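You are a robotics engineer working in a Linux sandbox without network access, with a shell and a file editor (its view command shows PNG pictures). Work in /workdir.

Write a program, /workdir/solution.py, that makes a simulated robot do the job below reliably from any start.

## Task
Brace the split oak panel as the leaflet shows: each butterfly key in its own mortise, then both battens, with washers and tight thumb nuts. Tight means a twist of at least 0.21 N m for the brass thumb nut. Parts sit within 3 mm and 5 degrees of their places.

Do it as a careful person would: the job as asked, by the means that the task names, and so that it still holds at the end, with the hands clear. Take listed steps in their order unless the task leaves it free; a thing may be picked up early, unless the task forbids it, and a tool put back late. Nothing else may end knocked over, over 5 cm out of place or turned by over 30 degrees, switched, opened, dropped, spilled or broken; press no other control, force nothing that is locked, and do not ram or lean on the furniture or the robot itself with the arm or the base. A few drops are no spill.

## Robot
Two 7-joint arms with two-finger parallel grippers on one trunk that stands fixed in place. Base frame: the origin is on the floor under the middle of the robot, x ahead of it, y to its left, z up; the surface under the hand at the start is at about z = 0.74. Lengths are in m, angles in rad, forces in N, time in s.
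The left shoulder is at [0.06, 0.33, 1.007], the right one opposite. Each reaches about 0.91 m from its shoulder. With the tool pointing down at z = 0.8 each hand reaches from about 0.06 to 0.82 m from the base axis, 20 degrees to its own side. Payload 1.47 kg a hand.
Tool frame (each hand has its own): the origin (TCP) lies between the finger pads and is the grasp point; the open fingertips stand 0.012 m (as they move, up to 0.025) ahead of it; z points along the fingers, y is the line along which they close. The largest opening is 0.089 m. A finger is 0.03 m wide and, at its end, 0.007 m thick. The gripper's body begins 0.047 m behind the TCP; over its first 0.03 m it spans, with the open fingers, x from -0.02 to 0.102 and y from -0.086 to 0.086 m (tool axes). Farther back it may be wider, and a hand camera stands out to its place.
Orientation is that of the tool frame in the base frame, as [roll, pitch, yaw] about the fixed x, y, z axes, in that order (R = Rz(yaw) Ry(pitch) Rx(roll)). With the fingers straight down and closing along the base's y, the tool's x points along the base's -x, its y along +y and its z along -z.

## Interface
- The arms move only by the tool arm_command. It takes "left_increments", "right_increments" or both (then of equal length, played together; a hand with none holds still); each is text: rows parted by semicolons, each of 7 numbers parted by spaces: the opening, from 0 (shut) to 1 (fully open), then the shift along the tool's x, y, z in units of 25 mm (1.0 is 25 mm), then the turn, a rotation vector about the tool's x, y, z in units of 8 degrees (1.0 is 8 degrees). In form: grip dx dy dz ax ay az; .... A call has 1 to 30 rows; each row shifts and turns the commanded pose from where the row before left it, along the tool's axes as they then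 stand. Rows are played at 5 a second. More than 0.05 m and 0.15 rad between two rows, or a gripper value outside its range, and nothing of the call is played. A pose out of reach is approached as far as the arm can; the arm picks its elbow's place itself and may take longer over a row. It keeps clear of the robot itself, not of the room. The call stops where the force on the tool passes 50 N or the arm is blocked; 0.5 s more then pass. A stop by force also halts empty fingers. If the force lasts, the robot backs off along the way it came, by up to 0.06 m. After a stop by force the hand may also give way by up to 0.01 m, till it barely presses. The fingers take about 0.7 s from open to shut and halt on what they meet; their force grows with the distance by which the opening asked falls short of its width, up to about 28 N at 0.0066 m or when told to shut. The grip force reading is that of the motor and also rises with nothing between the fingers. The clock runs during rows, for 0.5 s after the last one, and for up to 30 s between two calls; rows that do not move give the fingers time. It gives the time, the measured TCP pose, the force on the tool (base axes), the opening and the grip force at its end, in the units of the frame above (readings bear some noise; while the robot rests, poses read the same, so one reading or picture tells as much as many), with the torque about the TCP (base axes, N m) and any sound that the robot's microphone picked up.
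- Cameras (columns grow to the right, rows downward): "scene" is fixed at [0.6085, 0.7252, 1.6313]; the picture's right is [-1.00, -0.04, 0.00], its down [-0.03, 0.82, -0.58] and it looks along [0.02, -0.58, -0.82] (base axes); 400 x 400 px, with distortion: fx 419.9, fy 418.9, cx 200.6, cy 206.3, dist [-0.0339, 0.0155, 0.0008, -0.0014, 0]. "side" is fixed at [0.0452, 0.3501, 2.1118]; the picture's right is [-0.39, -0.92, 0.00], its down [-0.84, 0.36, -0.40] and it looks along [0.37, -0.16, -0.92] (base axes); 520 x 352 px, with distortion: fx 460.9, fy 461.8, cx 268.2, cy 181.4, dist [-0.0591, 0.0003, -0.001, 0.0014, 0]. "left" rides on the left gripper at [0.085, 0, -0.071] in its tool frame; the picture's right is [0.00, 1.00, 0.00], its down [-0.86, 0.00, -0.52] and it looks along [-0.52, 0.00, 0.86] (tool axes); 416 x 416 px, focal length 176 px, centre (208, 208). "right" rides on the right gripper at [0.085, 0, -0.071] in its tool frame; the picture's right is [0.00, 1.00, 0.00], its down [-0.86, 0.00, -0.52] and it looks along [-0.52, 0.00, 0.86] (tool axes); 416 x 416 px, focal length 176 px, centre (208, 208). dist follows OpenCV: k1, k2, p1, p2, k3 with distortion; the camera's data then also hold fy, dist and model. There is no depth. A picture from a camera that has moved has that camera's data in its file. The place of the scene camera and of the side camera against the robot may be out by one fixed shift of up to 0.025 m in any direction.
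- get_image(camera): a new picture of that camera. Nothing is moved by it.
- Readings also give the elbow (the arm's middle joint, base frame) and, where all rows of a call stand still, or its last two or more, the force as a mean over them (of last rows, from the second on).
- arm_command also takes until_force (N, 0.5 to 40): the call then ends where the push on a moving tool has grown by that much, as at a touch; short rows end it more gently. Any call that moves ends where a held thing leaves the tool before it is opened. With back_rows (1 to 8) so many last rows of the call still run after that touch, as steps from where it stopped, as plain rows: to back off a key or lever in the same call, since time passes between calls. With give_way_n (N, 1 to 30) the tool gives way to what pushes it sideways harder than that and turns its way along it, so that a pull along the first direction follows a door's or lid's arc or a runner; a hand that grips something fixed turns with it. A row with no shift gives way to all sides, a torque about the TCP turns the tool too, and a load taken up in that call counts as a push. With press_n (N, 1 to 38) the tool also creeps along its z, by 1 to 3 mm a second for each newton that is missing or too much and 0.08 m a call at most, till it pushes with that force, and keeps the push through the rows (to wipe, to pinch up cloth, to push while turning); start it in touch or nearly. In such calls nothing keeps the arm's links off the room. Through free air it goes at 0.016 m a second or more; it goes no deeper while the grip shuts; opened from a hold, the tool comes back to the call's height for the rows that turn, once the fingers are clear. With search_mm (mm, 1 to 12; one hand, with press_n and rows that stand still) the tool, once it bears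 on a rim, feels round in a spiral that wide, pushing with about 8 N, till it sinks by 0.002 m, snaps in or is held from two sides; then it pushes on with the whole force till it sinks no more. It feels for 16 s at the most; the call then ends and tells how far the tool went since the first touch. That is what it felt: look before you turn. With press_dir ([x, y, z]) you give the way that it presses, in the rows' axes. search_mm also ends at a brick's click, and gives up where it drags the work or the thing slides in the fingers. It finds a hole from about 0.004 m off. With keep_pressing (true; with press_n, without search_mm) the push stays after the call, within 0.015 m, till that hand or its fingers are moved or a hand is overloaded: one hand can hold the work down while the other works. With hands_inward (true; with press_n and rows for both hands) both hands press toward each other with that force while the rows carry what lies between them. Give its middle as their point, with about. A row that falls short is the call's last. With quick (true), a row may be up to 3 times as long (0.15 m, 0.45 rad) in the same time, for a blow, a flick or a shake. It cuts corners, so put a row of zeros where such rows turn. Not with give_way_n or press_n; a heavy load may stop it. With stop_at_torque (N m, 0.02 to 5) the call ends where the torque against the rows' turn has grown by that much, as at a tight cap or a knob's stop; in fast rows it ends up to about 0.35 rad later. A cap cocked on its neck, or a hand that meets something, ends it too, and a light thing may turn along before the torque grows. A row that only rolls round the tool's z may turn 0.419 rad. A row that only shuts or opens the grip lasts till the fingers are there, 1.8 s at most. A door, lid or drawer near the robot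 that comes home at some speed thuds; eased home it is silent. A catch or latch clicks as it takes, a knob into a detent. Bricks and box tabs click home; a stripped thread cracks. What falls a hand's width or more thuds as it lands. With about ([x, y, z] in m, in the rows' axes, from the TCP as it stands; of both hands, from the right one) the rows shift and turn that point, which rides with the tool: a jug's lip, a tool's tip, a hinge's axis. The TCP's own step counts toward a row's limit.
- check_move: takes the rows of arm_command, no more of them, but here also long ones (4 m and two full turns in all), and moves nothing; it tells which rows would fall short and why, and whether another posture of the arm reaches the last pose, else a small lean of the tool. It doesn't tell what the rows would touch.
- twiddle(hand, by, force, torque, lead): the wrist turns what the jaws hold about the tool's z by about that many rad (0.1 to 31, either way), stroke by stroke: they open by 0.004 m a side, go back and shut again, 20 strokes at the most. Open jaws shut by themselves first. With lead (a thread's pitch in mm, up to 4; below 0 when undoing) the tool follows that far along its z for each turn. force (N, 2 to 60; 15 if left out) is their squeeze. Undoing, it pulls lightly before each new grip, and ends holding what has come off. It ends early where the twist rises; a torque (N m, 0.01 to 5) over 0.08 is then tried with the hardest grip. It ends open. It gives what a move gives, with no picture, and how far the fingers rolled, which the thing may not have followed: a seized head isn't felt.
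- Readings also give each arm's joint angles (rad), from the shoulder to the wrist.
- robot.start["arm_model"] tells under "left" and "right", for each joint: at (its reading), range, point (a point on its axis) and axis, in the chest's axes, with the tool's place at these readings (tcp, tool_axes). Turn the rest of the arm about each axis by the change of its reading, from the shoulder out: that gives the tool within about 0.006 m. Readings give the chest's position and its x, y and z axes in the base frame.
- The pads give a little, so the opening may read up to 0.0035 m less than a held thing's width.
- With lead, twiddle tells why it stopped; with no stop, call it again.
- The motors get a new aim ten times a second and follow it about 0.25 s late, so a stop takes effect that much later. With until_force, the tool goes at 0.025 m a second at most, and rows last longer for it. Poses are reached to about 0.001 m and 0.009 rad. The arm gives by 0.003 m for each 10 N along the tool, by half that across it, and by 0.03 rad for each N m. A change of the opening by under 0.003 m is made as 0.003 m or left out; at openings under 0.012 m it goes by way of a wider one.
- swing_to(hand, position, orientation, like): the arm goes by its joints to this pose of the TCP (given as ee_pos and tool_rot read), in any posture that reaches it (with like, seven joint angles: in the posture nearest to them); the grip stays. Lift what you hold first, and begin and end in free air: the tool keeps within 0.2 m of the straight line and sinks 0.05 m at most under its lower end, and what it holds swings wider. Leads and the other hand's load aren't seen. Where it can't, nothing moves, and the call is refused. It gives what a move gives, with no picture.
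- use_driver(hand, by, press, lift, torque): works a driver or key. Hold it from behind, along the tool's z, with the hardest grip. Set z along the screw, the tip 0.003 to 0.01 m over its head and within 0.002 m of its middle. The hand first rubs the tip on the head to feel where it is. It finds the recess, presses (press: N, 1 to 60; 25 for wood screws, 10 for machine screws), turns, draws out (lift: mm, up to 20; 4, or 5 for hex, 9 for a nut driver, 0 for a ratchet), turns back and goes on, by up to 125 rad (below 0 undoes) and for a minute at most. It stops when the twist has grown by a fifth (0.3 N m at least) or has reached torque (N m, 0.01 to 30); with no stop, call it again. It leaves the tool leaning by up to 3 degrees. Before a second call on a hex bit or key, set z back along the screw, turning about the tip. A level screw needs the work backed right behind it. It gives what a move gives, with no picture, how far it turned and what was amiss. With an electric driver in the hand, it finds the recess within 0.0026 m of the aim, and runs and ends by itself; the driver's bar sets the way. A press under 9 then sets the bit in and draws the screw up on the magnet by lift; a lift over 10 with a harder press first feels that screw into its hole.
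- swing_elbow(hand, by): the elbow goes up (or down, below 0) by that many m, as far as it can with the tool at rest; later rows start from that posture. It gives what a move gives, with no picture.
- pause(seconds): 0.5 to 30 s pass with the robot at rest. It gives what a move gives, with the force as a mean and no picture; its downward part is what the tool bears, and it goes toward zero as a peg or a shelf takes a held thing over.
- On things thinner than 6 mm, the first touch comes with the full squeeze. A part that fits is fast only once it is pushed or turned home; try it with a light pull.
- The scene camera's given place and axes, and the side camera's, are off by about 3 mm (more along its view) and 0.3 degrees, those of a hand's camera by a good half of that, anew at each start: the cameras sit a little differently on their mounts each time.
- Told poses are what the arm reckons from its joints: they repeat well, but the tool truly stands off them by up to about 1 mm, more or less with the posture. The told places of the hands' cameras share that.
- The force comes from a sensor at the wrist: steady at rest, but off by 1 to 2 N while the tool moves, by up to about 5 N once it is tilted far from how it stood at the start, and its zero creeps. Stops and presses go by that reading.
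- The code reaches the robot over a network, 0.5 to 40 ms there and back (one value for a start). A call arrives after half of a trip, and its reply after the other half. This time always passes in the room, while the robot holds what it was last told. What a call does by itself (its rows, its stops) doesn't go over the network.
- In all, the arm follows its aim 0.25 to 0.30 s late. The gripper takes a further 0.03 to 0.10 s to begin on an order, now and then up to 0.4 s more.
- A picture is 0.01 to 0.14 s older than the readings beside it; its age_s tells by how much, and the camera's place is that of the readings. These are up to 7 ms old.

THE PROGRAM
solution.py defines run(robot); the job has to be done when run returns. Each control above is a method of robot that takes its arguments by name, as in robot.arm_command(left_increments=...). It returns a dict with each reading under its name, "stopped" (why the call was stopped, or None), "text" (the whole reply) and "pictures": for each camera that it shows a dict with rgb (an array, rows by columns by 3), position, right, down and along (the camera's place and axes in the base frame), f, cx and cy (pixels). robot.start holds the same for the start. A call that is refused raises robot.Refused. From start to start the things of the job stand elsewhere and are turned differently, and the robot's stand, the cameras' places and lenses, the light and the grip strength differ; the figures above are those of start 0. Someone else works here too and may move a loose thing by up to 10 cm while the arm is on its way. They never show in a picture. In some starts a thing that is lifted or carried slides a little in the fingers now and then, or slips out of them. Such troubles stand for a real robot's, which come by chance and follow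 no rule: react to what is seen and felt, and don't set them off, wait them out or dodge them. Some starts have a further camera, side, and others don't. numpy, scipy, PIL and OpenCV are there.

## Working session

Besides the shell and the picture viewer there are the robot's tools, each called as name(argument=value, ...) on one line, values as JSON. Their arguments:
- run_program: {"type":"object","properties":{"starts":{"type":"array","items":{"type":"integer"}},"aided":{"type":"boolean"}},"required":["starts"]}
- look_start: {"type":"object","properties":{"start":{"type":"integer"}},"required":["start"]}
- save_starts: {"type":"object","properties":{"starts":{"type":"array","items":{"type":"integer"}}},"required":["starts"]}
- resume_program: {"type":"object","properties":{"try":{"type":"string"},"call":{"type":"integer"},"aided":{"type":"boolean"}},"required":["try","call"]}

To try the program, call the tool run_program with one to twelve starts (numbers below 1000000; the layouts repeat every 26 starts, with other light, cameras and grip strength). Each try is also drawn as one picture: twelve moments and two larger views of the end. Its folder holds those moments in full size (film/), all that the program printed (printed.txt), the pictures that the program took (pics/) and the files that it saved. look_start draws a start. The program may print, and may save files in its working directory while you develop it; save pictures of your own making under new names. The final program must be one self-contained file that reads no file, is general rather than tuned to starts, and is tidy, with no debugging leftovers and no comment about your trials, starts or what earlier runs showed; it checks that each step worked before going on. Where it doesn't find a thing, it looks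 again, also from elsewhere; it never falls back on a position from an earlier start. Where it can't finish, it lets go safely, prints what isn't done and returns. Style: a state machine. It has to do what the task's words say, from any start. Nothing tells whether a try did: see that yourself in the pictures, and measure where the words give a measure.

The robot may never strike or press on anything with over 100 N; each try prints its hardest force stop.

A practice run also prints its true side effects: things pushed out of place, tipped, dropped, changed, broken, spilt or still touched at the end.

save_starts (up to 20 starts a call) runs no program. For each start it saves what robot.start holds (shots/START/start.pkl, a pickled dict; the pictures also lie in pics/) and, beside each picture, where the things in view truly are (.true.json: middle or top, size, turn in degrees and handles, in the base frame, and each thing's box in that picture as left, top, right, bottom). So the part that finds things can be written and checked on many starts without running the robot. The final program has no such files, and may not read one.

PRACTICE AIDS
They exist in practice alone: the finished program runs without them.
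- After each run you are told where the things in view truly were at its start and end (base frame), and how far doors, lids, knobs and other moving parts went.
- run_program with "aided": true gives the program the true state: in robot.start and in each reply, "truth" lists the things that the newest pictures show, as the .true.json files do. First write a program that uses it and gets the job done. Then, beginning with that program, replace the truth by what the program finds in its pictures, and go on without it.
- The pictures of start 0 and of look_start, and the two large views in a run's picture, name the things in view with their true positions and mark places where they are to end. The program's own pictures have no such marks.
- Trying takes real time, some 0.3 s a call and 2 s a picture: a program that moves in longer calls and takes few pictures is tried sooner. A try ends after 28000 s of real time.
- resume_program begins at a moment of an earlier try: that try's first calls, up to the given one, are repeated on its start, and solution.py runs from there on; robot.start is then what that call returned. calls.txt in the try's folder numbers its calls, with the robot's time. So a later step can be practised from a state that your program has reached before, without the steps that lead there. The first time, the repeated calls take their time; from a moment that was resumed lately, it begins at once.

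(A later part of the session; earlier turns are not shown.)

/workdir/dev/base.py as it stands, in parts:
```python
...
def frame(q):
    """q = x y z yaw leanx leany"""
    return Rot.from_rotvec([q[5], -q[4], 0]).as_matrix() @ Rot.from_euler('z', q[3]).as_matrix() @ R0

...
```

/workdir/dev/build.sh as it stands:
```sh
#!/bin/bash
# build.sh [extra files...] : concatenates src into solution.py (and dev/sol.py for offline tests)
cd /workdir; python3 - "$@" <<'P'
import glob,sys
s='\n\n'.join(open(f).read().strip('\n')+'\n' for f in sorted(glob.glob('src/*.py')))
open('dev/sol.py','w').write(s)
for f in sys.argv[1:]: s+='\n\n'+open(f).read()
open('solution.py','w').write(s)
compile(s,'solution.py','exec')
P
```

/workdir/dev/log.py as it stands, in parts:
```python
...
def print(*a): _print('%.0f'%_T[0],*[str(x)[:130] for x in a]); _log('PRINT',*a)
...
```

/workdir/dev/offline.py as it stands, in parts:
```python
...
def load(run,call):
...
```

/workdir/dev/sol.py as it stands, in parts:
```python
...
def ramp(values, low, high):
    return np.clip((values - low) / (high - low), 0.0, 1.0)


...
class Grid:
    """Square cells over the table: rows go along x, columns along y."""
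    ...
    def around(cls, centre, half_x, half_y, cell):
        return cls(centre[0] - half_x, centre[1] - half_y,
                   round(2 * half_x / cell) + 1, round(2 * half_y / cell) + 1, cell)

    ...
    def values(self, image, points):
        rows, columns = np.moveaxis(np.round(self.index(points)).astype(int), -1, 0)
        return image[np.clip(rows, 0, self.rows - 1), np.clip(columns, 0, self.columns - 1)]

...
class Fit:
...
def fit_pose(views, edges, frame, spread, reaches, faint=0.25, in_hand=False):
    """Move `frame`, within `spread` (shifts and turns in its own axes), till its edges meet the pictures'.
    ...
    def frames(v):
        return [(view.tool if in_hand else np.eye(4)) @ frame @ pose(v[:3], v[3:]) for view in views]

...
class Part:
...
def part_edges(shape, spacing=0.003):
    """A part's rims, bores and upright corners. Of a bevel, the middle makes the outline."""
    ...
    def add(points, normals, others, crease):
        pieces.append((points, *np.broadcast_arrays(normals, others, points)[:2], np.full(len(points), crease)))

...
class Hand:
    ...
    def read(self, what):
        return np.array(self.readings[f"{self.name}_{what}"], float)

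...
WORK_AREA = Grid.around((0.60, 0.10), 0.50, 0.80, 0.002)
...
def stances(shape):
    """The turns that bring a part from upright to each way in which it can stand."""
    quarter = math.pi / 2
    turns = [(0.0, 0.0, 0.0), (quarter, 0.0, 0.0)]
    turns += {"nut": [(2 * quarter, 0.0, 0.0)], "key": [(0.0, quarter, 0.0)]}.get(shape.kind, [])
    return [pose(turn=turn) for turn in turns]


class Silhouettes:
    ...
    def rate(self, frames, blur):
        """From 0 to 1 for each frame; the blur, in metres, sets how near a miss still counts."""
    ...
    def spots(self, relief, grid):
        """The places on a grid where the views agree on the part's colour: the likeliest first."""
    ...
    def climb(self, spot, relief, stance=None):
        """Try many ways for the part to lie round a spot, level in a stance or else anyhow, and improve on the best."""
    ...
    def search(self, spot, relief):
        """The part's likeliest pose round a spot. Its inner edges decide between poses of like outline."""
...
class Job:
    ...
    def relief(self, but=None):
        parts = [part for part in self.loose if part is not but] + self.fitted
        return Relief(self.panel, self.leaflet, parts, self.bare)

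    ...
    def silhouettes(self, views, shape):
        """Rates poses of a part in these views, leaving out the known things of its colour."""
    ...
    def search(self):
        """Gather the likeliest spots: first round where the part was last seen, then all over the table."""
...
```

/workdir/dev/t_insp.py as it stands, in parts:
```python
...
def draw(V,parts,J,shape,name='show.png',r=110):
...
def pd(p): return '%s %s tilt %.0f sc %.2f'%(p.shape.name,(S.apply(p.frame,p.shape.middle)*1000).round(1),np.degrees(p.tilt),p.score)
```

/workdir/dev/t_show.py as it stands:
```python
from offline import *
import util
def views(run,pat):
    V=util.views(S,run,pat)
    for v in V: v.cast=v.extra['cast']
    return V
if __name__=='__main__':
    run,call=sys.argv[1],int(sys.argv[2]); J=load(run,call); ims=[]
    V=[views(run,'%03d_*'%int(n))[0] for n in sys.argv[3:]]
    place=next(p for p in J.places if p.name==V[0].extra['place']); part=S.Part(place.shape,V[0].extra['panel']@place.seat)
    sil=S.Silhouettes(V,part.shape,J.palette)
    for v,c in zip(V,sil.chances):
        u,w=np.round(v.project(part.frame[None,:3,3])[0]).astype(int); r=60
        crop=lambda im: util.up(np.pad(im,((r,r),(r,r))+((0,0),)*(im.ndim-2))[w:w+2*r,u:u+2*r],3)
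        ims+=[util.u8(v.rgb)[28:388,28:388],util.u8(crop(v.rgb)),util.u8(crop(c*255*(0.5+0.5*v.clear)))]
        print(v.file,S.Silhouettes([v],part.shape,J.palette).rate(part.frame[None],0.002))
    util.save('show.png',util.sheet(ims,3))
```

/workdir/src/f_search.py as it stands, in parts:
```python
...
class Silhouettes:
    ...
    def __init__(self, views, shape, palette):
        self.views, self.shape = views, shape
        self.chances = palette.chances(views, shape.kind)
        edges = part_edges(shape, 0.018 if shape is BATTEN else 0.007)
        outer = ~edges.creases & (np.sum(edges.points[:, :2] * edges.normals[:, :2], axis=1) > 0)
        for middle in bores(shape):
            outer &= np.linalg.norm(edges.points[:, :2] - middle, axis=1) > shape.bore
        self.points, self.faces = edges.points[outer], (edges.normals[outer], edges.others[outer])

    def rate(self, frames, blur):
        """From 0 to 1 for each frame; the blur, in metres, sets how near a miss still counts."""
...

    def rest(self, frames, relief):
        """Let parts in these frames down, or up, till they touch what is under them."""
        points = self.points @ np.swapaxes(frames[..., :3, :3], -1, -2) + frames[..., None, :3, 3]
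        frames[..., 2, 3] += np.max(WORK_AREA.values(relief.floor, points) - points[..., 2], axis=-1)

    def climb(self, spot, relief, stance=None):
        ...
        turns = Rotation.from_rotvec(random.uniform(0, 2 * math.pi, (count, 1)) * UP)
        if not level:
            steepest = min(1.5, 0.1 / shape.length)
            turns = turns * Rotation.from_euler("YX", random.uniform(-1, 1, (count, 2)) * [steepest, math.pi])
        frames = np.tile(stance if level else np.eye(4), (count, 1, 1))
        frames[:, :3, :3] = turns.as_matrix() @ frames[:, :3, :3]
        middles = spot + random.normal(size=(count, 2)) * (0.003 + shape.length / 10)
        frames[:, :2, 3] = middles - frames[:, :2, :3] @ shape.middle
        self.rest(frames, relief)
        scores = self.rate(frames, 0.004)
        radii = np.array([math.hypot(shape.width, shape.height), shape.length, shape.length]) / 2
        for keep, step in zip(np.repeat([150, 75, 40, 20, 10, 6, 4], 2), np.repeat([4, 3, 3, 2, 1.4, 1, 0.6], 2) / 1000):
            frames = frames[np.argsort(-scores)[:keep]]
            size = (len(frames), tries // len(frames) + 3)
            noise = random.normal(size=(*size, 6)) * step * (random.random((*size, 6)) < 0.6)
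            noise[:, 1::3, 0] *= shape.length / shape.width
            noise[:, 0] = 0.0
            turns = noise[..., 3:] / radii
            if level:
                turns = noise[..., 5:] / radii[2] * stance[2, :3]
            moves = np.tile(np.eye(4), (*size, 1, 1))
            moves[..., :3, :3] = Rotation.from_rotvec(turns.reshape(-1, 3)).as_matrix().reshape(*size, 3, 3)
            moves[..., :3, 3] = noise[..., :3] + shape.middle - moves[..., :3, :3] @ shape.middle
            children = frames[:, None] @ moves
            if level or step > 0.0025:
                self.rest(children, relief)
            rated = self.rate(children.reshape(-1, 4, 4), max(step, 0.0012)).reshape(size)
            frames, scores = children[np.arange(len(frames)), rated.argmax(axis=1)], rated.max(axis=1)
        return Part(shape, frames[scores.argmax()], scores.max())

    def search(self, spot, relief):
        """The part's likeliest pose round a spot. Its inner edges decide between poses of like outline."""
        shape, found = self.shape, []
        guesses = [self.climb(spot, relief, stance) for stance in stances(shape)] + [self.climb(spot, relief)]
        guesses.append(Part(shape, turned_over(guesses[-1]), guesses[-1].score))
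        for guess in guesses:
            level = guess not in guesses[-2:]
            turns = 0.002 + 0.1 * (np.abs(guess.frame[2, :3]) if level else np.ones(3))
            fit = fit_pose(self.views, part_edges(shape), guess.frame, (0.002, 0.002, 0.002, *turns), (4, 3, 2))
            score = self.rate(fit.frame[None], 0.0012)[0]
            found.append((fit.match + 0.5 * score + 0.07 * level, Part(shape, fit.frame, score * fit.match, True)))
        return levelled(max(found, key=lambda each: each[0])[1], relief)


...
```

```bash
cd /workdir && ls runs | tail -40; dev/lg 017_start4 1250 1600 170 | grep -v "^ *[0-9.]* #[0-9]*   *[lr] arm_com" | head -90; cat dev/t_insp.py; cat dev/t_regress.py
```

```text
015_start11
015_start12
015_start13
015_start14
015_start3
015_start4
015_start5
015_start6
015_start7
015_start8
015_start9
016_start10
016_start11
016_start12
016_start13
016_start15
016_start3
016_start4
016_start5
016_start6
016_start7
016_start8
016_start9
017_start1
017_start2
017_start4
017_start9
018_start2
019_start26
019_start29
019_start31
019_start32
019_start33
019_start34
019_start36
019_start37
019_start38
019_start39
019_start40
019_start41
1254.5 #766     SWING l swing_to [-1.7, 0.68, 1.73, 1.72, 2.47, -1.55, -3.06] -> [-0.58, -0.38, -0.02, 2.19, -0.01, 1.33, -0.6] tool moved [ 1.  -0.9  0.3] None 5.2s
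1263.7 #770     SWING l swing_elbow [-0.64, 0.84, 0.5, 1.31, -0.46, 0.9, -1.97] -> [-0.55, 0.8, 0.35, 1.32, -0.32, 0.87, -2.04] tool moved [-0.1  0.2 -0.3] None 1.0s
1275.5 #777     SWING l swing_elbow [0.02, 0.83, -0.48, 1.31, 0.44, 0.9, 1.98] -> [-0.08, 0.8, -0.34, 1.32, 0.3, 0.87, 2.04] tool moved [-0.2  0.2 -0.3] None 1.0s
1275.5 #778   found thumb nut [747.7 551.7 754. ] tilt 90 yaw -177 sc 0.12 truth []
1275.5 #778   found thumb nut [748.  501.9 754. ] tilt 90 yaw -177 sc 0.11 truth []
1275.5 #778 SEARCH left 
1275.5 #778   leads [[745.0, 431.0]]
1275.5 #778 INSPECT left 
1287.8 #782     SWING l swing_elbow [0.1, 0.7, -0.32, 1.49, 0.29, 0.79, 2.03] -> [0.1, 0.7, -0.32, 1.49, 0.29, 0.79, 2.03] tool moved [ 0.1 -0.1 -0.1] None 0.9s
1299.6 #789     SWING l swing_elbow [-0.53, 0.75, 0.52, 1.47, -0.46, 0.84, -1.94] -> [-0.44, 0.72, 0.39, 1.48, -0.34, 0.82, -2.01] tool moved [-0.1 -0.4 -0.2] None 0.9s
1299.6 #790   found thumb nut [749.  414.1 748.8] tilt 103 yaw -177 sc 0.22 truth []
1299.6 #790   found thumb nut [747.1 429.9 750.2] tilt 90 yaw -1 sc 0.17 truth []
1299.6 #790 SEARCH left 
1323.2 #804     SWING l swing_to [-0.09, -0.43, -0.42, 2.19, -0.18, 1.35, -0.45] -> [-0.56, -0.39, -0.05, 2.19, -0.02, 1.33, -0.6] tool moved [-0.3  0.2 -1. ] None 1.2s
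1331.9 #810   leads [[656.0, 221.0], [743.0, 428.0], [563.0, -388.0]]
1331.9 #810 SEARCH right 
1331.9 #810   leads [[656.0, 221.0], [743.0, 428.0], [563.0, -388.0]]
1331.9 #810 INSPECT right 
1335.9 #812     SWING r swing_to [-0.29, -0.39, -0.27, 2.18, -0.1, 1.34, -0.52] -> [-0.55, -0.38, -0.05, 2.19, -0.02, 1.34, -0.59] tool moved [-0.5 -0.8 -0.2] None 1.0s
1345.7 #816     SWING l swing_elbow [-0.3, 0.67, 0.63, 1.58, -0.44, 1.03, -1.94] -> [0.12, 0.57, 0.07, 1.59, -0.05, 0.97, -2.17] tool moved [-0.1  0.1 -0.1] None 1.4s
1353.9 #821     SWING l swing_elbow [0.55, 0.63, -0.47, 1.58, 0.32, 1.02, 0.56] -> [0.38, 0.59, -0.25, 1.58, 0.16, 0.99, 0.65] tool moved [ 0.2 -0.1 -0.2] None 1.0s
1358.5 #824     SWING l swing_elbow [0.57, 0.64, -0.5, 1.58, 0.34, 1.02, 2.0] -> [0.46, 0.61, -0.36, 1.58, 0.24, 1.0, 2.06] tool moved [-0.   0.  -0.1] None 1.0s
1358.5 #825   found thumb nut [657.6 221.9 748. ] tilt 180 yaw 16 sc 0.47 truth []
1358.5 #825 CHOOSE left 
1358.5 #825 PICK left 
1369.8 #828     SWING l swing_elbow [-0.66, 0.91, 0.68, 1.61, 0.56, 1.0, -2.07] -> [-0.47, 0.82, 0.42, 1.58, 0.78, 1.1, -2.18] tool moved [-0.7 -0.2  0.1] None 1.1s
1370.7 #829   settled [-0.5 -0.1 -0.5] [0.6 5.  3.2] goal [657.4 234.5 785.4]
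1374.5 #832   grip thumb nut [657.6 221.9 748. ] tilt 180 yaw 16 sc 0.47 l w28 t1.00 r0.00 skew0.00 u-12 d2.1 o18 c6.06 STAGE
1374.5 #832 SET_DOWN left 
1374.5 #832   landing lean [-0.0, -0.45, 0.0] thumb nut [400.  140.  754.8] tilt 97 yaw 2 sc 0.00
1384.9 #836 CHOOSE left 
1384.9 #836 SEARCH left 
1384.9 #836   leads [[400.0, 139.0]]
1384.9 #836 INSPECT left 
1403.6 #846   found thumb nut [398.1 120.8 748. ] tilt 0 yaw 151 sc 0.58 truth [('nutb', 399, 121, 748, -142.0, 0)]
1403.6 #846 CHOOSE left 
1403.6 #846 PICK left 
1409.5 #848     SWING l swing_elbow [0.07, -0.47, -0.55, 2.18, -0.24, 1.37, -0.38] -> [-0.09, -0.43, -0.42, 2.19, -0.18, 1.35, -0.44] tool moved [0.3 0.3 0.3] None 1.0s
1410.8 #849     SWING l swing_to [-0.09, -0.43, -0.42, 2.19, -0.18, 1.35, -0.44] -> [-0.55, -0.39, -0.05, 2.19, -0.02, 1.34, -0.6] tool moved [ 1.  -0.8  0.4] None 1.3s
1417.2 #851     SWING r swing_elbow [0.37, 0.59, 0.64, 1.82, -0.44, 0.88, -0.1] -> [0.83, 0.49, 0.11, 1.83, -0.07, 0.83, -0.34] tool moved [ 0.3  0.  -0.7] None 1.3s
1418.2 #852   settled [-0.1 -0.2 -0.5] [-1.6 -2.   0.8] goal [398.1 120.8 784.1]
1422.0 #855   grip thumb nut [398.1 120.8 748. ] tilt 0 yaw 151 sc 0.58 r w28 t0.00 r0.00 skew0.00 u-0 d6.5 o18 c0.05 thumb nut on the far stud of the first batten
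1422.0 #855 FIT right thumb nut on the far stud of the first batten
1426.1 #857   fit measure_hold [-0.   0.6  0.4  7.7  0.  -0. ] match 0.56 seen 0.17
1426.1 #857   fit measure_hold [-0.1  2.8  0.4 -4.4 -0.5  0. ] match 0.43 seen 0.18
1426.1 #857   fit measure_hold [ 0.2 -1.3 -0.3  4.7  1.1  0. ] match 0.40 seen 0.18
1427.1 #859   fit measure_panel [-0.1  1.4  2.2 -0.3  1.  -4.4] match 1.00 seen 0.49
1431.1 #864   settled [-0.8 -0.5  0.2] [-0.6 -0.4  1.5] goal [631.6 -59.1 839.7]
1441.7 #868 THREAD right 
1446.5 #872   settled [ 0.2  0.4 -0.1] [3.6 0.  6.2] goal [631.5 -59.1 832.8]
1457.4 #878   settled [ 0.2 -0.7  0. ] [-3.6  2.   3. ] goal [631.5 -59.1 832.1]
1468.3 #884   settled [-0.4 -0.5  0.4] [-4.6  4.   2. ] goal [631.5 -59.1 831.4]
1478.9 #889   settled [ 0.1  0.2 -0.2] [-1.6  2.   4. ] goal [631.5 -59.1 830.6]
1490.5 #895   settled [0.2 0.6 0.4] [6.6 7.  2. ] goal [631.5 -59.1 829.9]
1501.1 #901   settled [-0.3 -0.4 -0.1] [1.6 0.  1. ] goal [631.5 -59.1 829.2]
1512.1 #907   settled [ 0.1 -0.2  0.6] [1.6 0.  2. ] goal [631.5 -59.1 828.5]
1522.5 #913   settled [-0.6  0.5  0.2] [4.6 0.  5. ] goal [631.5 -59.1 827.8]
1533.1 #919   settled [ 0.  -0.3 -0.1] [3.6 2.  6. ] goal [631.5 -59.1 827.1]
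1536.3 #921 TIGHTEN right thumb nut on the far stud of the first batten
1540.3 #925   settled [-0.5 -0.8 -0.1] [-1.6  6.  -4. ] goal [631.5 -59.1 826.8]
1553.8 #927     r twiddle {'by': 3.0, 'force': 25, 'torque': 0.27, 'lead': 1.0} pos [631.3 -59.5 827.1] w 42.5 F [ 0.1 -0.8 -0.6] Tz -0.030 yaw -2.707 j7 -0.06 STOP the t
1556.5 #930   settled [-0.4  0.3 -0.8] [ 0.6 -2.  -0. ] goal [631.5 -59.1 826.8]
1561.2 #934 CHECK right thumb nut on the far stud of the first batten
1563.9 #937   shows 0.78 thumb nut [631.5 -59.1 805.7] truth [('nutb', 631, -60, 804, 161.0, 0)]
1563.9 #937 CHOOSE right 
1563.9 #937 FINISH right 
1570.8 #941     SWING r swing_to [-0.34, -0.39, -0.22, 2.19, -0.09, 1.34, -0.53] -> [-0.54, -0.38, -0.06, 2.19, -0.02, 1.34, -0.59] tool moved [-0.2 -0.4 -0.7] None 1.0s
from t_show import *
def draw(V,parts,J,shape,name='show.png',r=110):
    sil=J.silhouettes(V,shape); ims=[[],[]]
    for v,c in zip(sil.views,sil.chances):
        u,w=np.clip(np.round(v.project(S.apply(parts[0].frame,shape.middle[None]))[0]).astype(int),0,415); k=320/(2*r)
        crop=lambda im: cv2.resize(np.pad(im,((r,r),(r,r))+((0,0),)*(im.ndim-2))[w:w+2*r,u:u+2*r],(320,320),interpolation=cv2.INTER_CUBIC)
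        a=util.u8(crop(v.rgb)); b=np.dstack([util.u8(crop(c*255*(0.4+0.6*v.clear)))]*3)
        for p,col in zip(parts,((0,255,0),(255,0,0))):
            for q in (v.project(S.apply(p.frame,S.part_edges(p.shape).points))-[u-r,w-r]+.5)*k: cv2.circle(b,tuple(np.round(q).astype(int).tolist()),0,col,-1)
        ims[0].append(a); ims[1].append(b)
    util.save(name,util.sheet(ims[0]+ims[1],len(V)))
def pd(p): return '%s %s tilt %.0f sc %.2f'%(p.shape.name,(S.apply(p.frame,p.shape.middle)*1000).round(1),np.degrees(p.tilt),p.score)
# re-runs the close inspection on saved pictures; caches candidates
from t_insp import *
import re,os,multiprocessing as mp
def cases(run):
    L=open(f'/workdir/runs/{run}/log.txt').read().split('\n'); out=[]; lead=None; dump=None
    for i,l in enumerate(L):
        m=re.search(r'#(\d+) CHOOSE',l)
        if m: dump=int(m.group(1))
        m=re.search(r'leads \[\[(\S+), (\S+?)\]',l)
        if m: lead=np.array(m.groups(),float)/1000
        if ' INSPECT ' in l:
            nums=[]; old=[]
            for l2 in L[i+1:]:
                if re.search(r'#\d+ [A-Z_]+ (left|right)',l2): break
                m=re.search(r'look (\d+) inspectD',l2)
                if m: nums.append(int(m.group(1)))
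                m=re.search(r'found (.*?) \[(.*?)\] tilt (\S+) yaw \S+ sc (\S+)',l2)
                if m: old.append((float(m.group(4)),m.group(1),m.group(3)))
            if len(nums)>1: out.append((run,dump,lead,nums,max(old,default=None),l.split()[0]))
    return out
def work(c):
    run,dump,lead,nums,old,t=c; J=load(run,dump); V=[views(run,'%03d_*'%n)[0] for n in nums]
    sought=next((p.shape for p in J.next_places if J.missing(p.shape)>0),None)
    if sought is None: return None
    relief=J.relief(); half=.025+sought.length/4; sil=J.silhouettes(V,sought)
    found=[sil.search(n,relief) for n in sil.spots(relief,S.Grid.around(lead,half,half,.002))[:2]]
    p=max(found,key=lambda p:p.score,default=None)
    tr=[x for v in V for x in (v.truth or []) if sought.name.split()[-1] in x['name'] and (sought.kind!='key' or x['name'].startswith(sought.name[:-4]))]
    at=p.position if p else lead
    tr=min(tr,key=lambda x:np.linalg.norm(np.array(x['centre'][:2])-at),default=None)
    err=tr and p and np.linalg.norm(S.apply(p.frame,p.shape.middle)-tr['centre'])*1000
    return run,t,sought.name,p and (round(float(p.score),2),round(np.degrees(p.tilt))),'true tilt',tr and tr.get('tilt'),'err',err and round(float(err),1),'old',old and (old[0],old[2])
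if __name__=='__main__':
    cv2.setNumThreads(1)
    C=[c for r in sys.argv[1:] for d in sorted(glob.glob(f'/workdir/runs/{r}*')) for c in cases(os.path.basename(d))]
    seen=set(); C=[c for c in C if (k:=(c[0],tuple((c[2]*100).round()))) not in seen and not seen.add(k)]
    with mp.Pool(2) as P:
        for r in P.imap(work,C):
            if r: print(*r,flush=True)
```

```bash
cd /workdir && dev/lg 017_start4 1331 1360 120 | grep look; grep -n "look .* inspectD" runs/017_start4/log.txt | awk '$1>0' | tail -14; cat dev/t_show.py; cat dev/offline.py; sed -n 1,40p dev/util.py
```

```text
775:1287.8 #783   look 150 inspectD
776:1291.4 #785   look 151 inspectD
777:1295.0 #787   look 152 inspectD
779:1299.6 #790   look 153 inspectD
798:1339.5 #814   look 163 inspectD
800:1345.7 #817   look 164 inspectD
801:1349.3 #819   look 165 inspectD
803:1353.9 #822   look 166 inspectD
805:1358.5 #825   look 167 inspectD
823:1388.1 #838   look 168 inspectD
824:1392.7 #840   look 169 inspectD
825:1396.3 #842   look 170 inspectD
826:1400.0 #844   look 171 inspectD
827:1403.6 #846   look 172 inspectD
from offline import *
import util
def views(run,pat):
    V=util.views(S,run,pat)
    for v in V: v.cast=v.extra['cast']
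    return V
if __name__=='__main__':
    run,call=sys.argv[1],int(sys.argv[2]); J=load(run,call); ims=[]
    V=[views(run,'%03d_*'%int(n))[0] for n in sys.argv[3:]]
    place=next(p for p in J.places if p.name==V[0].extra['place']); part=S.Part(place.shape,V[0].extra['panel']@place.seat)
    sil=S.Silhouettes(V,part.shape,J.palette)
    for v,c in zip(V,sil.chances):
        u,w=np.round(v.project(part.frame[None,:3,3])[0]).astype(int); r=60
        crop=lambda im: util.up(np.pad(im,((r,r),(r,r))+((0,0),)*(im.ndim-2))[w:w+2*r,u:u+2*r],3)
        ims+=[util.u8(v.rgb)[28:388,28:388],util.u8(crop(v.rgb)),util.u8(crop(c*255*(0.5+0.5*v.clear)))]
        print(v.file,S.Silhouettes([v],part.shape,J.palette).rate(part.frame[None],0.002))
    util.save('show.png',util.sheet(ims,3))
import sys,glob,gzip,pickle,types; sys.path.insert(0,'/workdir/dev')
import numpy as np, cv2, sol as S
np.set_printoptions(precision=3,suppress=True,linewidth=200)
def load(run,call):
    f=sorted(glob.glob(f'/workdir/runs/{run}/s_{call:04d}_*.pkl.gz'))[0]; D=pickle.load(gzip.open(f,'rb'))
    shapes={s.name:s for s in (*S.KEYS,S.BATTEN,S.WASHER,S.NUT)}
    P=lambda p: p and S.Part(shapes[p[0]],p[1],0.9,p[2])
    J=S.Job(types.SimpleNamespace(start=D['readings']))
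    J.panel,J.leaflet,J.bare=D['panel'],D['leaflet'],cv2.imdecode(D['bare'],0).astype(np.float32)/255
    J.loose=[P(p) for p in D['loose']]; J.strangers=[P(p) for p in D['strangers']]
    J.palette=S.Palette(); J.palette.counts={k:v.astype(np.float32) for k,v in D['palette'].items()}
    J.last_seen,J.leads,J.failed_grips,J.fit_tries=D['last_seen'],D['leads'],D['failed'],D['fit_tries']
    for p,d in zip(J.places,D['done']): p.done=d
    for n,(m,h,w,g,c) in D['hands'].items(): H=J.hands[n]; H.mount,H.held,H.held_width,H.grip,H.cast=m,P(h),w,g,c
    J.hand=J.hands[D['hand']]; J.part=P(D['part']); J.place=next((p for p in J.places if p.name==D['place']),None)
    return J
import pickle, json, numpy as np, cv2
def start(n): return pickle.load(open(f'/workdir/shots/{n}/start.pkl','rb'))
def truth(n):
    out={}
    import glob
    for f in glob.glob(f'/workdir/shots/{n}/pics/*.true.json'):
        for t in json.load(open(f))['things']:
            out[(t['name'],tuple(t['centre']))]=t
    return list(out.values())
def save(name,rgb): cv2.imwrite('/workdir/v/'+name,cv2.cvtColor(rgb,cv2.COLOR_RGB2BGR))
def up(im,k): return cv2.resize(im,None,fx=k,fy=k,interpolation=cv2.INTER_CUBIC)
def sheet(ims,cols):
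    h=max(i.shape[0] for i in ims); w=max(i.shape[1] for i in ims)
    rows=(len(ims)+cols-1)//cols
    o=np.zeros((rows*h,cols*w,3),np.uint8)
    for k,i in enumerate(ims):
        if i.ndim==2: i=np.dstack([i]*3)
        o[k//cols*h:k//cols*h+i.shape[0],k%cols*w:k%cols*w+i.shape[1]]=i
    return o
import glob
def pics(run,pat='*'):
    return [pickle.load(open(f,'rb')) for f in sorted(glob.glob(f'/workdir/runs/{run}*/pic_{pat}.pkl'))]
def proj(p,X):
    d=np.asarray(X,float)-p['position']
    z=d@p['along']; x=d@p['right']/z; y=d@p['down']/z
    if 'dist' in p:
        k1,k2,p1,p2,k3=p['dist']; r2=x*x+y*y; k=1+k1*r2+k2*r2*r2+k3*r2**3
        x,y=x*k+2*p1*x*y+p2*(r2+2*x*x), y*k+p1*(r2+2*y*y)+2*p2*x*y
    return np.stack([p['cx']-.5+p['f']*x,p['cy']-.5+p.get('fy',p['f'])*y],-1)
def ortho(p,x0,x1,y0,y1,z,res):
    xs=np.arange(x0,x1,res); ys=np.arange(y0,y1,res)
    X=np.stack(np.meshgrid(xs,ys,[z],indexing='ij'),-1)[:,:,0]
    uv=proj(p,X).astype(np.float32)
    return cv2.remap(p['rgb'],uv[...,0],uv[...,1],cv2.INTER_CUBIC)
def mkview(S,p,h=None,L=None):
    L=L or p['last']; h=h or p.get('cam','left')
    T=np.eye(4); T[:3,:3]=S.Rotation.from_euler('xyz',L[h+'_tool_rot']).as_matrix(); T[:3,3]=L[h+'_ee_pos']
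    return S.View(p,T,L[h+'_grip_width'])
PANEL={0:(.614,.125),1:(.564,.075),3:(.564,.175),10:(.564,.175),12:(.564,.175),6:(.564,.225),11:(.564,.225),13:(.564,.225),4:(.564,.025),5:(.564,.025),7:(.564,.025),14:(.564,.025),25:(.564,.025)}
def panel_xy(n): return PANEL.get(n%26,(.564,.125))
```

```bash
cd /workdir/dev && ls ../runs/017_start4/s_* | tail -12; cat > t_ud.py <<'E'
from t_insp import *
run='017_start4'
import re
dumps=sorted(int(re.search(r's_(\d+)_',f).group(1)) for f in glob.glob(f'/workdir/runs/{run}/s_*_choose*'))
J=load(run,max(d for d in dumps if d<=810))
V=[views(run,'%03d_*'%n)[0] for n in range(163,168)]
rel=J.relief(); sil=J.silhouettes(V,S.NUT)
sp=sil.spots(rel,S.Grid.around((.656,.221),.03,.03,.002))[0]
res=[]
for st in S.stances(S.NUT):
    g=sil.climb(sp,rel,st)
    turns=0.002+0.1*np.abs(g.frame[2,:3])
    fit=S.fit_pose(V,S.part_edges(S.NUT),g.frame,(0.002,0.002,0.002,*turns),(4,3,2))
    p=S.Part(S.NUT,fit.frame,sil.rate(fit.frame[None],0.0012)[0]); res.append(p)
    print(pd(g),'|',pd(p),'match %.2f seen %.2f'%(fit.match,fit.seen))
draw(V,[res[0],res[2]],J,S.NUT,r=35)
E
python3 t_ud.py
```

```text
../runs/017_start4/s_0737_choose.pkl.gz
../runs/017_start4/s_0746_set_down.pkl.gz
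../runs/017_start4/s_0748_recover.pkl.gz
../runs/017_start4/s_0750_choose.pkl.gz
../runs/017_start4/s_0761_recover.pkl.gz
../runs/017_start4/s_0763_choose.pkl.gz
../runs/017_start4/s_0825_choose.pkl.gz
../runs/017_start4/s_0832_set_down.pkl.gz
../runs/017_start4/s_0836_choose.pkl.gz
../runs/017_start4/s_0846_choose.pkl.gz
../runs/017_start4/s_0868_thread.pkl.gz
../runs/017_start4/s_0937_choose.pkl.gz
thumb nut [657.5 221.9 743. ] tilt 0 sc 0.66 | thumb nut [657.7 221.9 743.2] tilt 0 sc 0.65 match 0.72 seen 0.21
thumb nut [657.9 221.1 753.9] tilt 90 sc 0.40 | thumb nut [657.6 221.6 750.9] tilt 90 sc 0.47 match 0.37 seen 0.21
thumb nut [657.6 221.9 747.5] tilt 180 sc 0.65 | thumb nut [657.6 221.9 747.9] tilt 180 sc 0.65 match 0.71 seen 0.27
```

View /workdir/v/show.png

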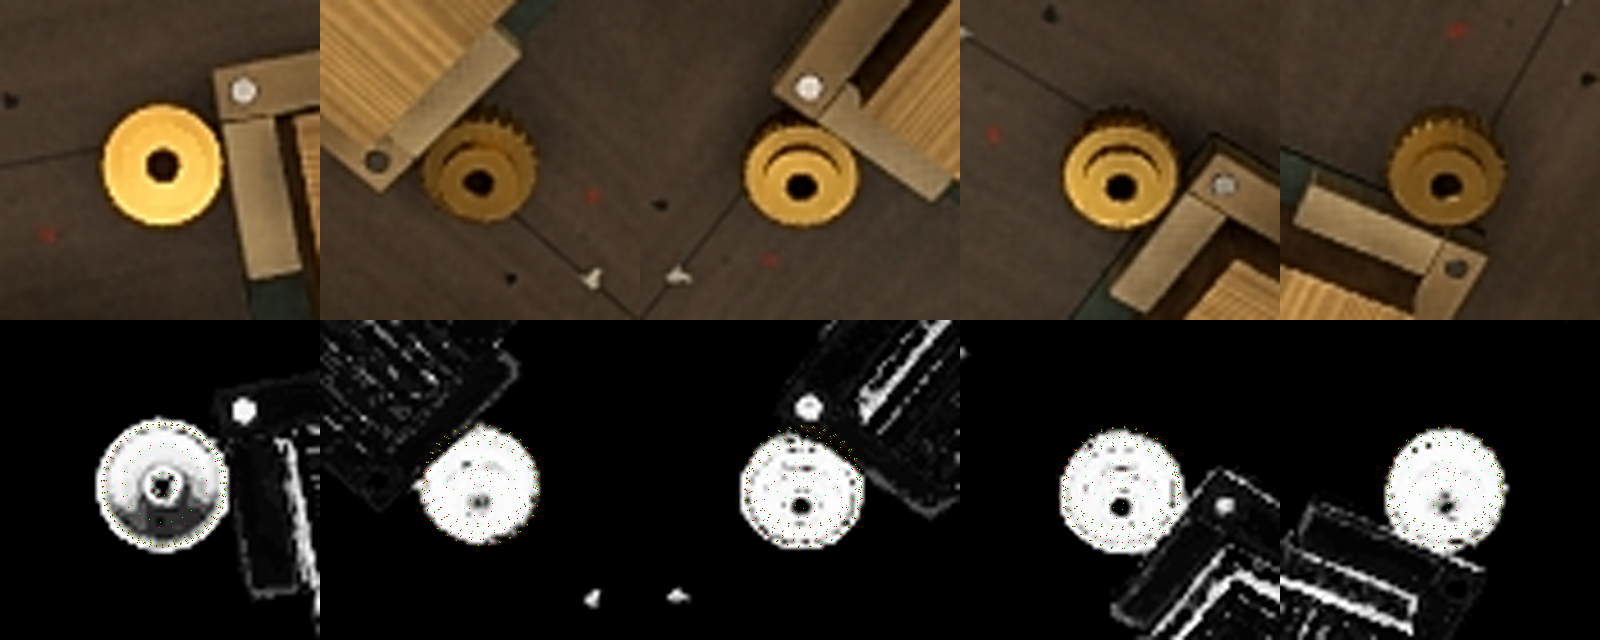

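```bash
cd /workdir && python3 - <<'E'
p='src/f_search.py'; s=open(p).read()
s=s.replace('''        self.points, self.faces = edges.points[outer], (edges.normals[outer], edges.others[outer])
''','''        self.points, self.faces = edges.points[outer], (edges.normals[outer], edges.others[outer])
        self.feet = edges.points[outer | (edges.points[:, 2] < shape.collar / 2)]
''')
s=s.replace('''    def rest(self, frames, relief):
        """Let parts in these frames down, or up, till they touch what is under them."""
        points = self.points @ np.swapaxes(frames[..., :3, :3], -1, -2) + frames[..., None, :3, 3]
        frames[..., 2, 3] += np.max(WORK_AREA.values(relief.floor, points) - points[..., 2], axis=-1)
''','''    def gaps(self, frames, relief):
        """How far parts in these frames hover over what is under them."""
        points = self.feet @ np.swapaxes(frames[..., :3, :3], -1, -2) + frames[..., None, :3, 3]
        return np.min(points[..., 2] - WORK_AREA.values(relief.floor, points), axis=-1)
''')
s=s.replace("        self.rest(frames, relief)\n","        frames[:, 2, 3] -= self.gaps(frames, relief)\n")
s=s.replace("                self.rest(children, relief)\n","                children[..., 2, 3] -= self.gaps(children, relief)\n")
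s=s.replace('''            found.append((fit.match + 0.5 * score + 0.07 * level, Part(shape, fit.frame, score * fit.match, True)))
''','''            adrift = ramp(abs(self.gaps(fit.frame, relief)), 0.002, 0.005)
            found.append((fit.match + 0.5 * score + 0.07 * level - 0.15 * adrift,
                          Part(shape, fit.frame, score * fit.match, True)))
''')
open(p,'w').write(s)
E
dev/build.sh dev/log.py; cd dev; python3 t_ud.py; timeout 570 python3 t_regress.py 017 019 > /tmp/reg2.txt 2>&1; cat /tmp/reg2.txt
```

```text
thumb nut [657.5 222.3 748. ] tilt 0 sc 0.67 | thumb nut [657.7 221.9 743.6] tilt 0 sc 0.67 match 0.71 seen 0.21
thumb nut [657.9 221.1 753.9] tilt 90 sc 0.40 | thumb nut [657.6 221.6 750.9] tilt 90 sc 0.47 match 0.37 seen 0.21
thumb nut [657.6 221.9 747.5] tilt 180 sc 0.65 | thumb nut [657.6 221.9 747.9] tilt 180 sc 0.65 match 0.71 seen 0.27
017_start1 112.7 small key (0.66, 0) true tilt 0 err 0.6 old (0.66, '0')
017_start1 256.9 extra large key (0.44, 0) true tilt 0 err 0.2 old (0.44, '0')
017_start1 328.1 batten (0.44, 0) true tilt 0 err 0.3 old (0.44, '0')
017_start1 735.6 thumb nut (0.49, 56) true tilt 50 err 0.6 old (0.5, '56')
017_start1 783.5 thumb nut (0.65, 0) true tilt 0 err 0.5 old (0.65, '0')
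017_start1 848.5 thumb nut (0.54, 0) true tilt 0 err 0.3 old (0.55, '0')
017_start1 900.3 thumb nut (0.54, 0) true tilt 0 err 0.5 old (0.52, '0')
017_start1 1088.8 thumb nut (0.58, 180) true tilt 180 err 0.5 old (0.59, '180')
017_start2 183.0 medium key (0.53, 90) true tilt 90 err 0.4 old (0.52, '90')
017_start2 222.9 medium key (0.54, 0) true tilt None err None old None
017_start2 260.1 medium key (0.61, 0) true tilt None err None old (0.61, '0')
017_start2 315.6 medium key (0.38, 0) true tilt 180 err 2.0 old (0.37, '0')
017_start2 371.7 medium key (0.39, 63) true tilt 123 err 1.0 old (0.39, '63')
017_start2 415.2 medium key (0.6, 0) true tilt 180 err 1.4 old (0.6, '0')
017_start2 498.5 small key (0.47, 90) true tilt 90 err 0.4 old (0.47, '90')
017_start2 544.6 small key (0.57, 0) true tilt 180 err 0.0 old (0.58, '0')
017_start2 758.5 washer (0.55, 0) true tilt 180 err 0.4 old (0.55, '0')
017_start4 112.6 small key (0.49, 0) true tilt 0 err 0.8 old (0.49, '0')
017_start4 189.6 large key (0.49, 0) true tilt 0 err 0.7 old (0.49, '0')
017_start4 258.1 medium key (0.51, 0) true tilt 0 err 0.5 old (0.51, '0')
017_start4 377.4 extra large key (0.46, 0) true tilt 0 err 0.8 old (0.46, '0')
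017_start4 521.0 washer (0.6, 0) true tilt 0 err 0.8 old (0.6, '0')
017_start4 883.8 thumb nut (0.46, 0) true tilt 0 err 1.5 old (0.43, '0')
017_start4 1244.8 thumb nut (0.13, 90) true tilt None err None old (0.12, '90')
017_start4 1275.5 thumb nut (0.13, 90) true tilt None err None old (0.22, '103')
017_start4 1331.9 thumb nut (0.46, 180) true tilt None err None old (0.47, '180')
017_start4 1384.9 thumb nut (0.57, 0) true tilt 0 err 0.8 old (0.58, '0')
017_start9 101.7 extra large key (0.68, 44) true tilt 45 err 0.4 old (0.68, '44')
017_start9 144.3 extra large key (0.57, 0) true tilt 0 err 0.7 old (0.57, '0')
017_start9 277.8 large key (0.41, 0) true tilt 0 err 0.8 old (0.41, '0')
017_start9 334.8 medium key (0.59, 0) true tilt 0 err 0.7 old (0.59, '0')
017_start9 412.2 medium key (0.43, 0) true tilt 0 err 0.3 old (0.43, '0')
017_start9 486.6 batten (0.41, 90) true tilt 90 err 0.8 old (0.41, '90')
017_start9 526.0 batten (0.53, 0) true tilt None err None old (0.53, '0')
017_start9 719.0 washer (0.54, 0) true tilt 0 err 0.8 old (0.54, '0')
017_start9 826.8 thumb nut (0.64, 180) true tilt 180 err 0.3 old (0.63, '180')
017_start9 935.4 thumb nut (0.64, 0) true tilt 0 err 0.3 old (0.42, '19')
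017_start9 988.7 thumb nut (0.68, 0) true tilt 0 err 0.3 old (0.66, '0')
019_start26 1000.6 thumb nut (0.49, 90) true tilt 90 err 5.1 old (0.51, '90')
019_start26 1044.0 thumb nut (0.67, 0) true tilt 0 err 0.4 old (0.64, '0')
019_start29 138.4 medium key (0.4, 0) true tilt 0 err 2.2 old (0.4, '0')
019_start29 301.9 small key (0.53, 90) true tilt 90 err 1.2 old (0.53, '90')
019_start29 351.4 small key (0.57, 0) true tilt None err None old (0.57, '0')
019_start29 1188.7 thumb nut (0.59, 0) true tilt 0 err 0.7 old (0.57, '0')
019_start32 306.1 batten (0.42, 0) true tilt 0 err 0.8 old (0.31, '24')
019_start32 345.4 batten (0.43, 0) true tilt 0 err 0.9 old (0.23, '28')
019_start32 365.1 batten None true tilt 0 err None old None
019_start32 388.0 batten (0.15, 24) true tilt 0 err 333.1 old (0.12, '90')
019_start32 451.1 batten (0.38, 0) true tilt 0 err 0.7 old (0.34, '17')
019_start32 498.3 batten (0.5, 0) true tilt 0 err 1.1 old (0.5, '0')
019_start33 726.9 thumb nut (0.66, 0) true tilt 0 err 0.6 old (0.65, '0')
019_start34 132.3 large key (0.14, 0) true tilt 0 err 340.3 old (0.16, '78')
019_start34 154.5 large key (0.49, 0) true tilt 0 err 0.6 old (0.49, '0')
019_start36 299.5 washer (0.62, 0) true tilt 0 err 0.4 old (0.62, '0')
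019_start36 875.0 thumb nut (0.53, 0) true tilt 0 err 0.8 old (0.55, '0')
019_start37 200.6 medium key (0.69, 0) true tilt 0 err 0.9 old (0.69, '0')
019_start37 963.0 thumb nut (0.62, 0) true tilt 0 err 0.2 old (0.57, '12')
019_start37 1007.4 thumb nut (0.65, 0) true tilt 0 err 0.3 old (0.64, '0')
019_start41 309.2 washer (0.61, 0) true tilt 0 err 0.4 old (0.61, '0')
019_start41 382.7 washer (0.45, 90) true tilt 90 err 0.9 old (0.45, '90')
019_start41 445.5 washer (0.58, 0) true tilt 180 err 0.3 old (0.57, '0')
```

```bash
cd /workdir && cp src/*.py bak/src_020/ && awk 'length>120{print FILENAME":"FNR": "length": "$0}' src/*.py; python3 - <<'E'
import ast,re,collections
s=open('/workdir/dev/sol.py').read(); t=ast.parse(s)
words=collections.Counter(re.findall(r'[A-Za-z_]\w*',s))
names=set()
for n in ast.walk(t):
    if isinstance(n,(ast.FunctionDef,ast.ClassDef)): names.add(n.name)
    if isinstance(n,ast.Name) and isinstance(n.ctx,ast.Store): names.add(n.id)
    if isinstance(n,ast.Attribute) and isinstance(n.ctx,ast.Store): names.add(n.attr)
    if isinstance(n,ast.alias): names.add(n.asname or n.name)
print('once:',[n for n in names if words[n]<2])
# unused locals / args
for f in ast.walk(t):
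    if isinstance(f,ast.FunctionDef):
        st={n.id for n in ast.walk(f) if isinstance(n,ast.Name) and isinstance(n.ctx,ast.Store)}|{a.arg for a in f.args.args}
        ld={n.id for n in ast.walk(f) if isinstance(n,ast.Name) and isinstance(n.ctx,ast.Load)}
        u=st-ld-{'_','self','cls'}
        if u: print(f.name,u)
at={n.attr for n in ast.walk(t) if isinstance(n,ast.Attribute) and isinstance(n.ctx,ast.Store)}-{n.attr for n in ast.walk(t) if isinstance(n,ast.Attribute) and isinstance(n.ctx,ast.Load)}
print('attrs never read',at)
E
```

```text
src/a_head.py:194: 122:         blocks.append(np.vstack([section(inner, inner + 0.012, tip - 0.017), section(inner, inner + 0.018, tip - 0.045)]))
src/a_head.py:195: 122:         blocks.append(np.vstack([section(inner, inner + 0.018, tip - 0.045), section(inner, inner + 0.044, tip - 0.070)]))
src/d_parts.py:48: 121:         down, across = (cv2.Sobel(tint * np.float32([1, 2, 0.7]), -1, *order, scale=1 / 8) for order in ((0, 1), (1, 0)))
src/d_parts.py:65: 121:     depth = (cv2.distanceTransform(solid, cv2.DIST_L2, 5) - cv2.distanceTransform(1 - solid, cv2.DIST_L2, 5)) * fine.cell
src/f_search.py:121: 121:         for keep, step in zip(np.repeat([150, 75, 40, 20, 10, 6, 4], 2), np.repeat([4, 3, 3, 2, 1.4, 1, 0.6], 2) / 1000):
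src/g_job.py:427: 121:         views = [view.without([part.corners(0.002) for part in self.fitted + [Part(held.shape, view.tool @ held.frame)]])
once: ['survey', 'recover', 'drag', 'locate', 'set_down', 'inspect', 'tighten', 'finish', 'check', 'choose']
attrs never read set()
```

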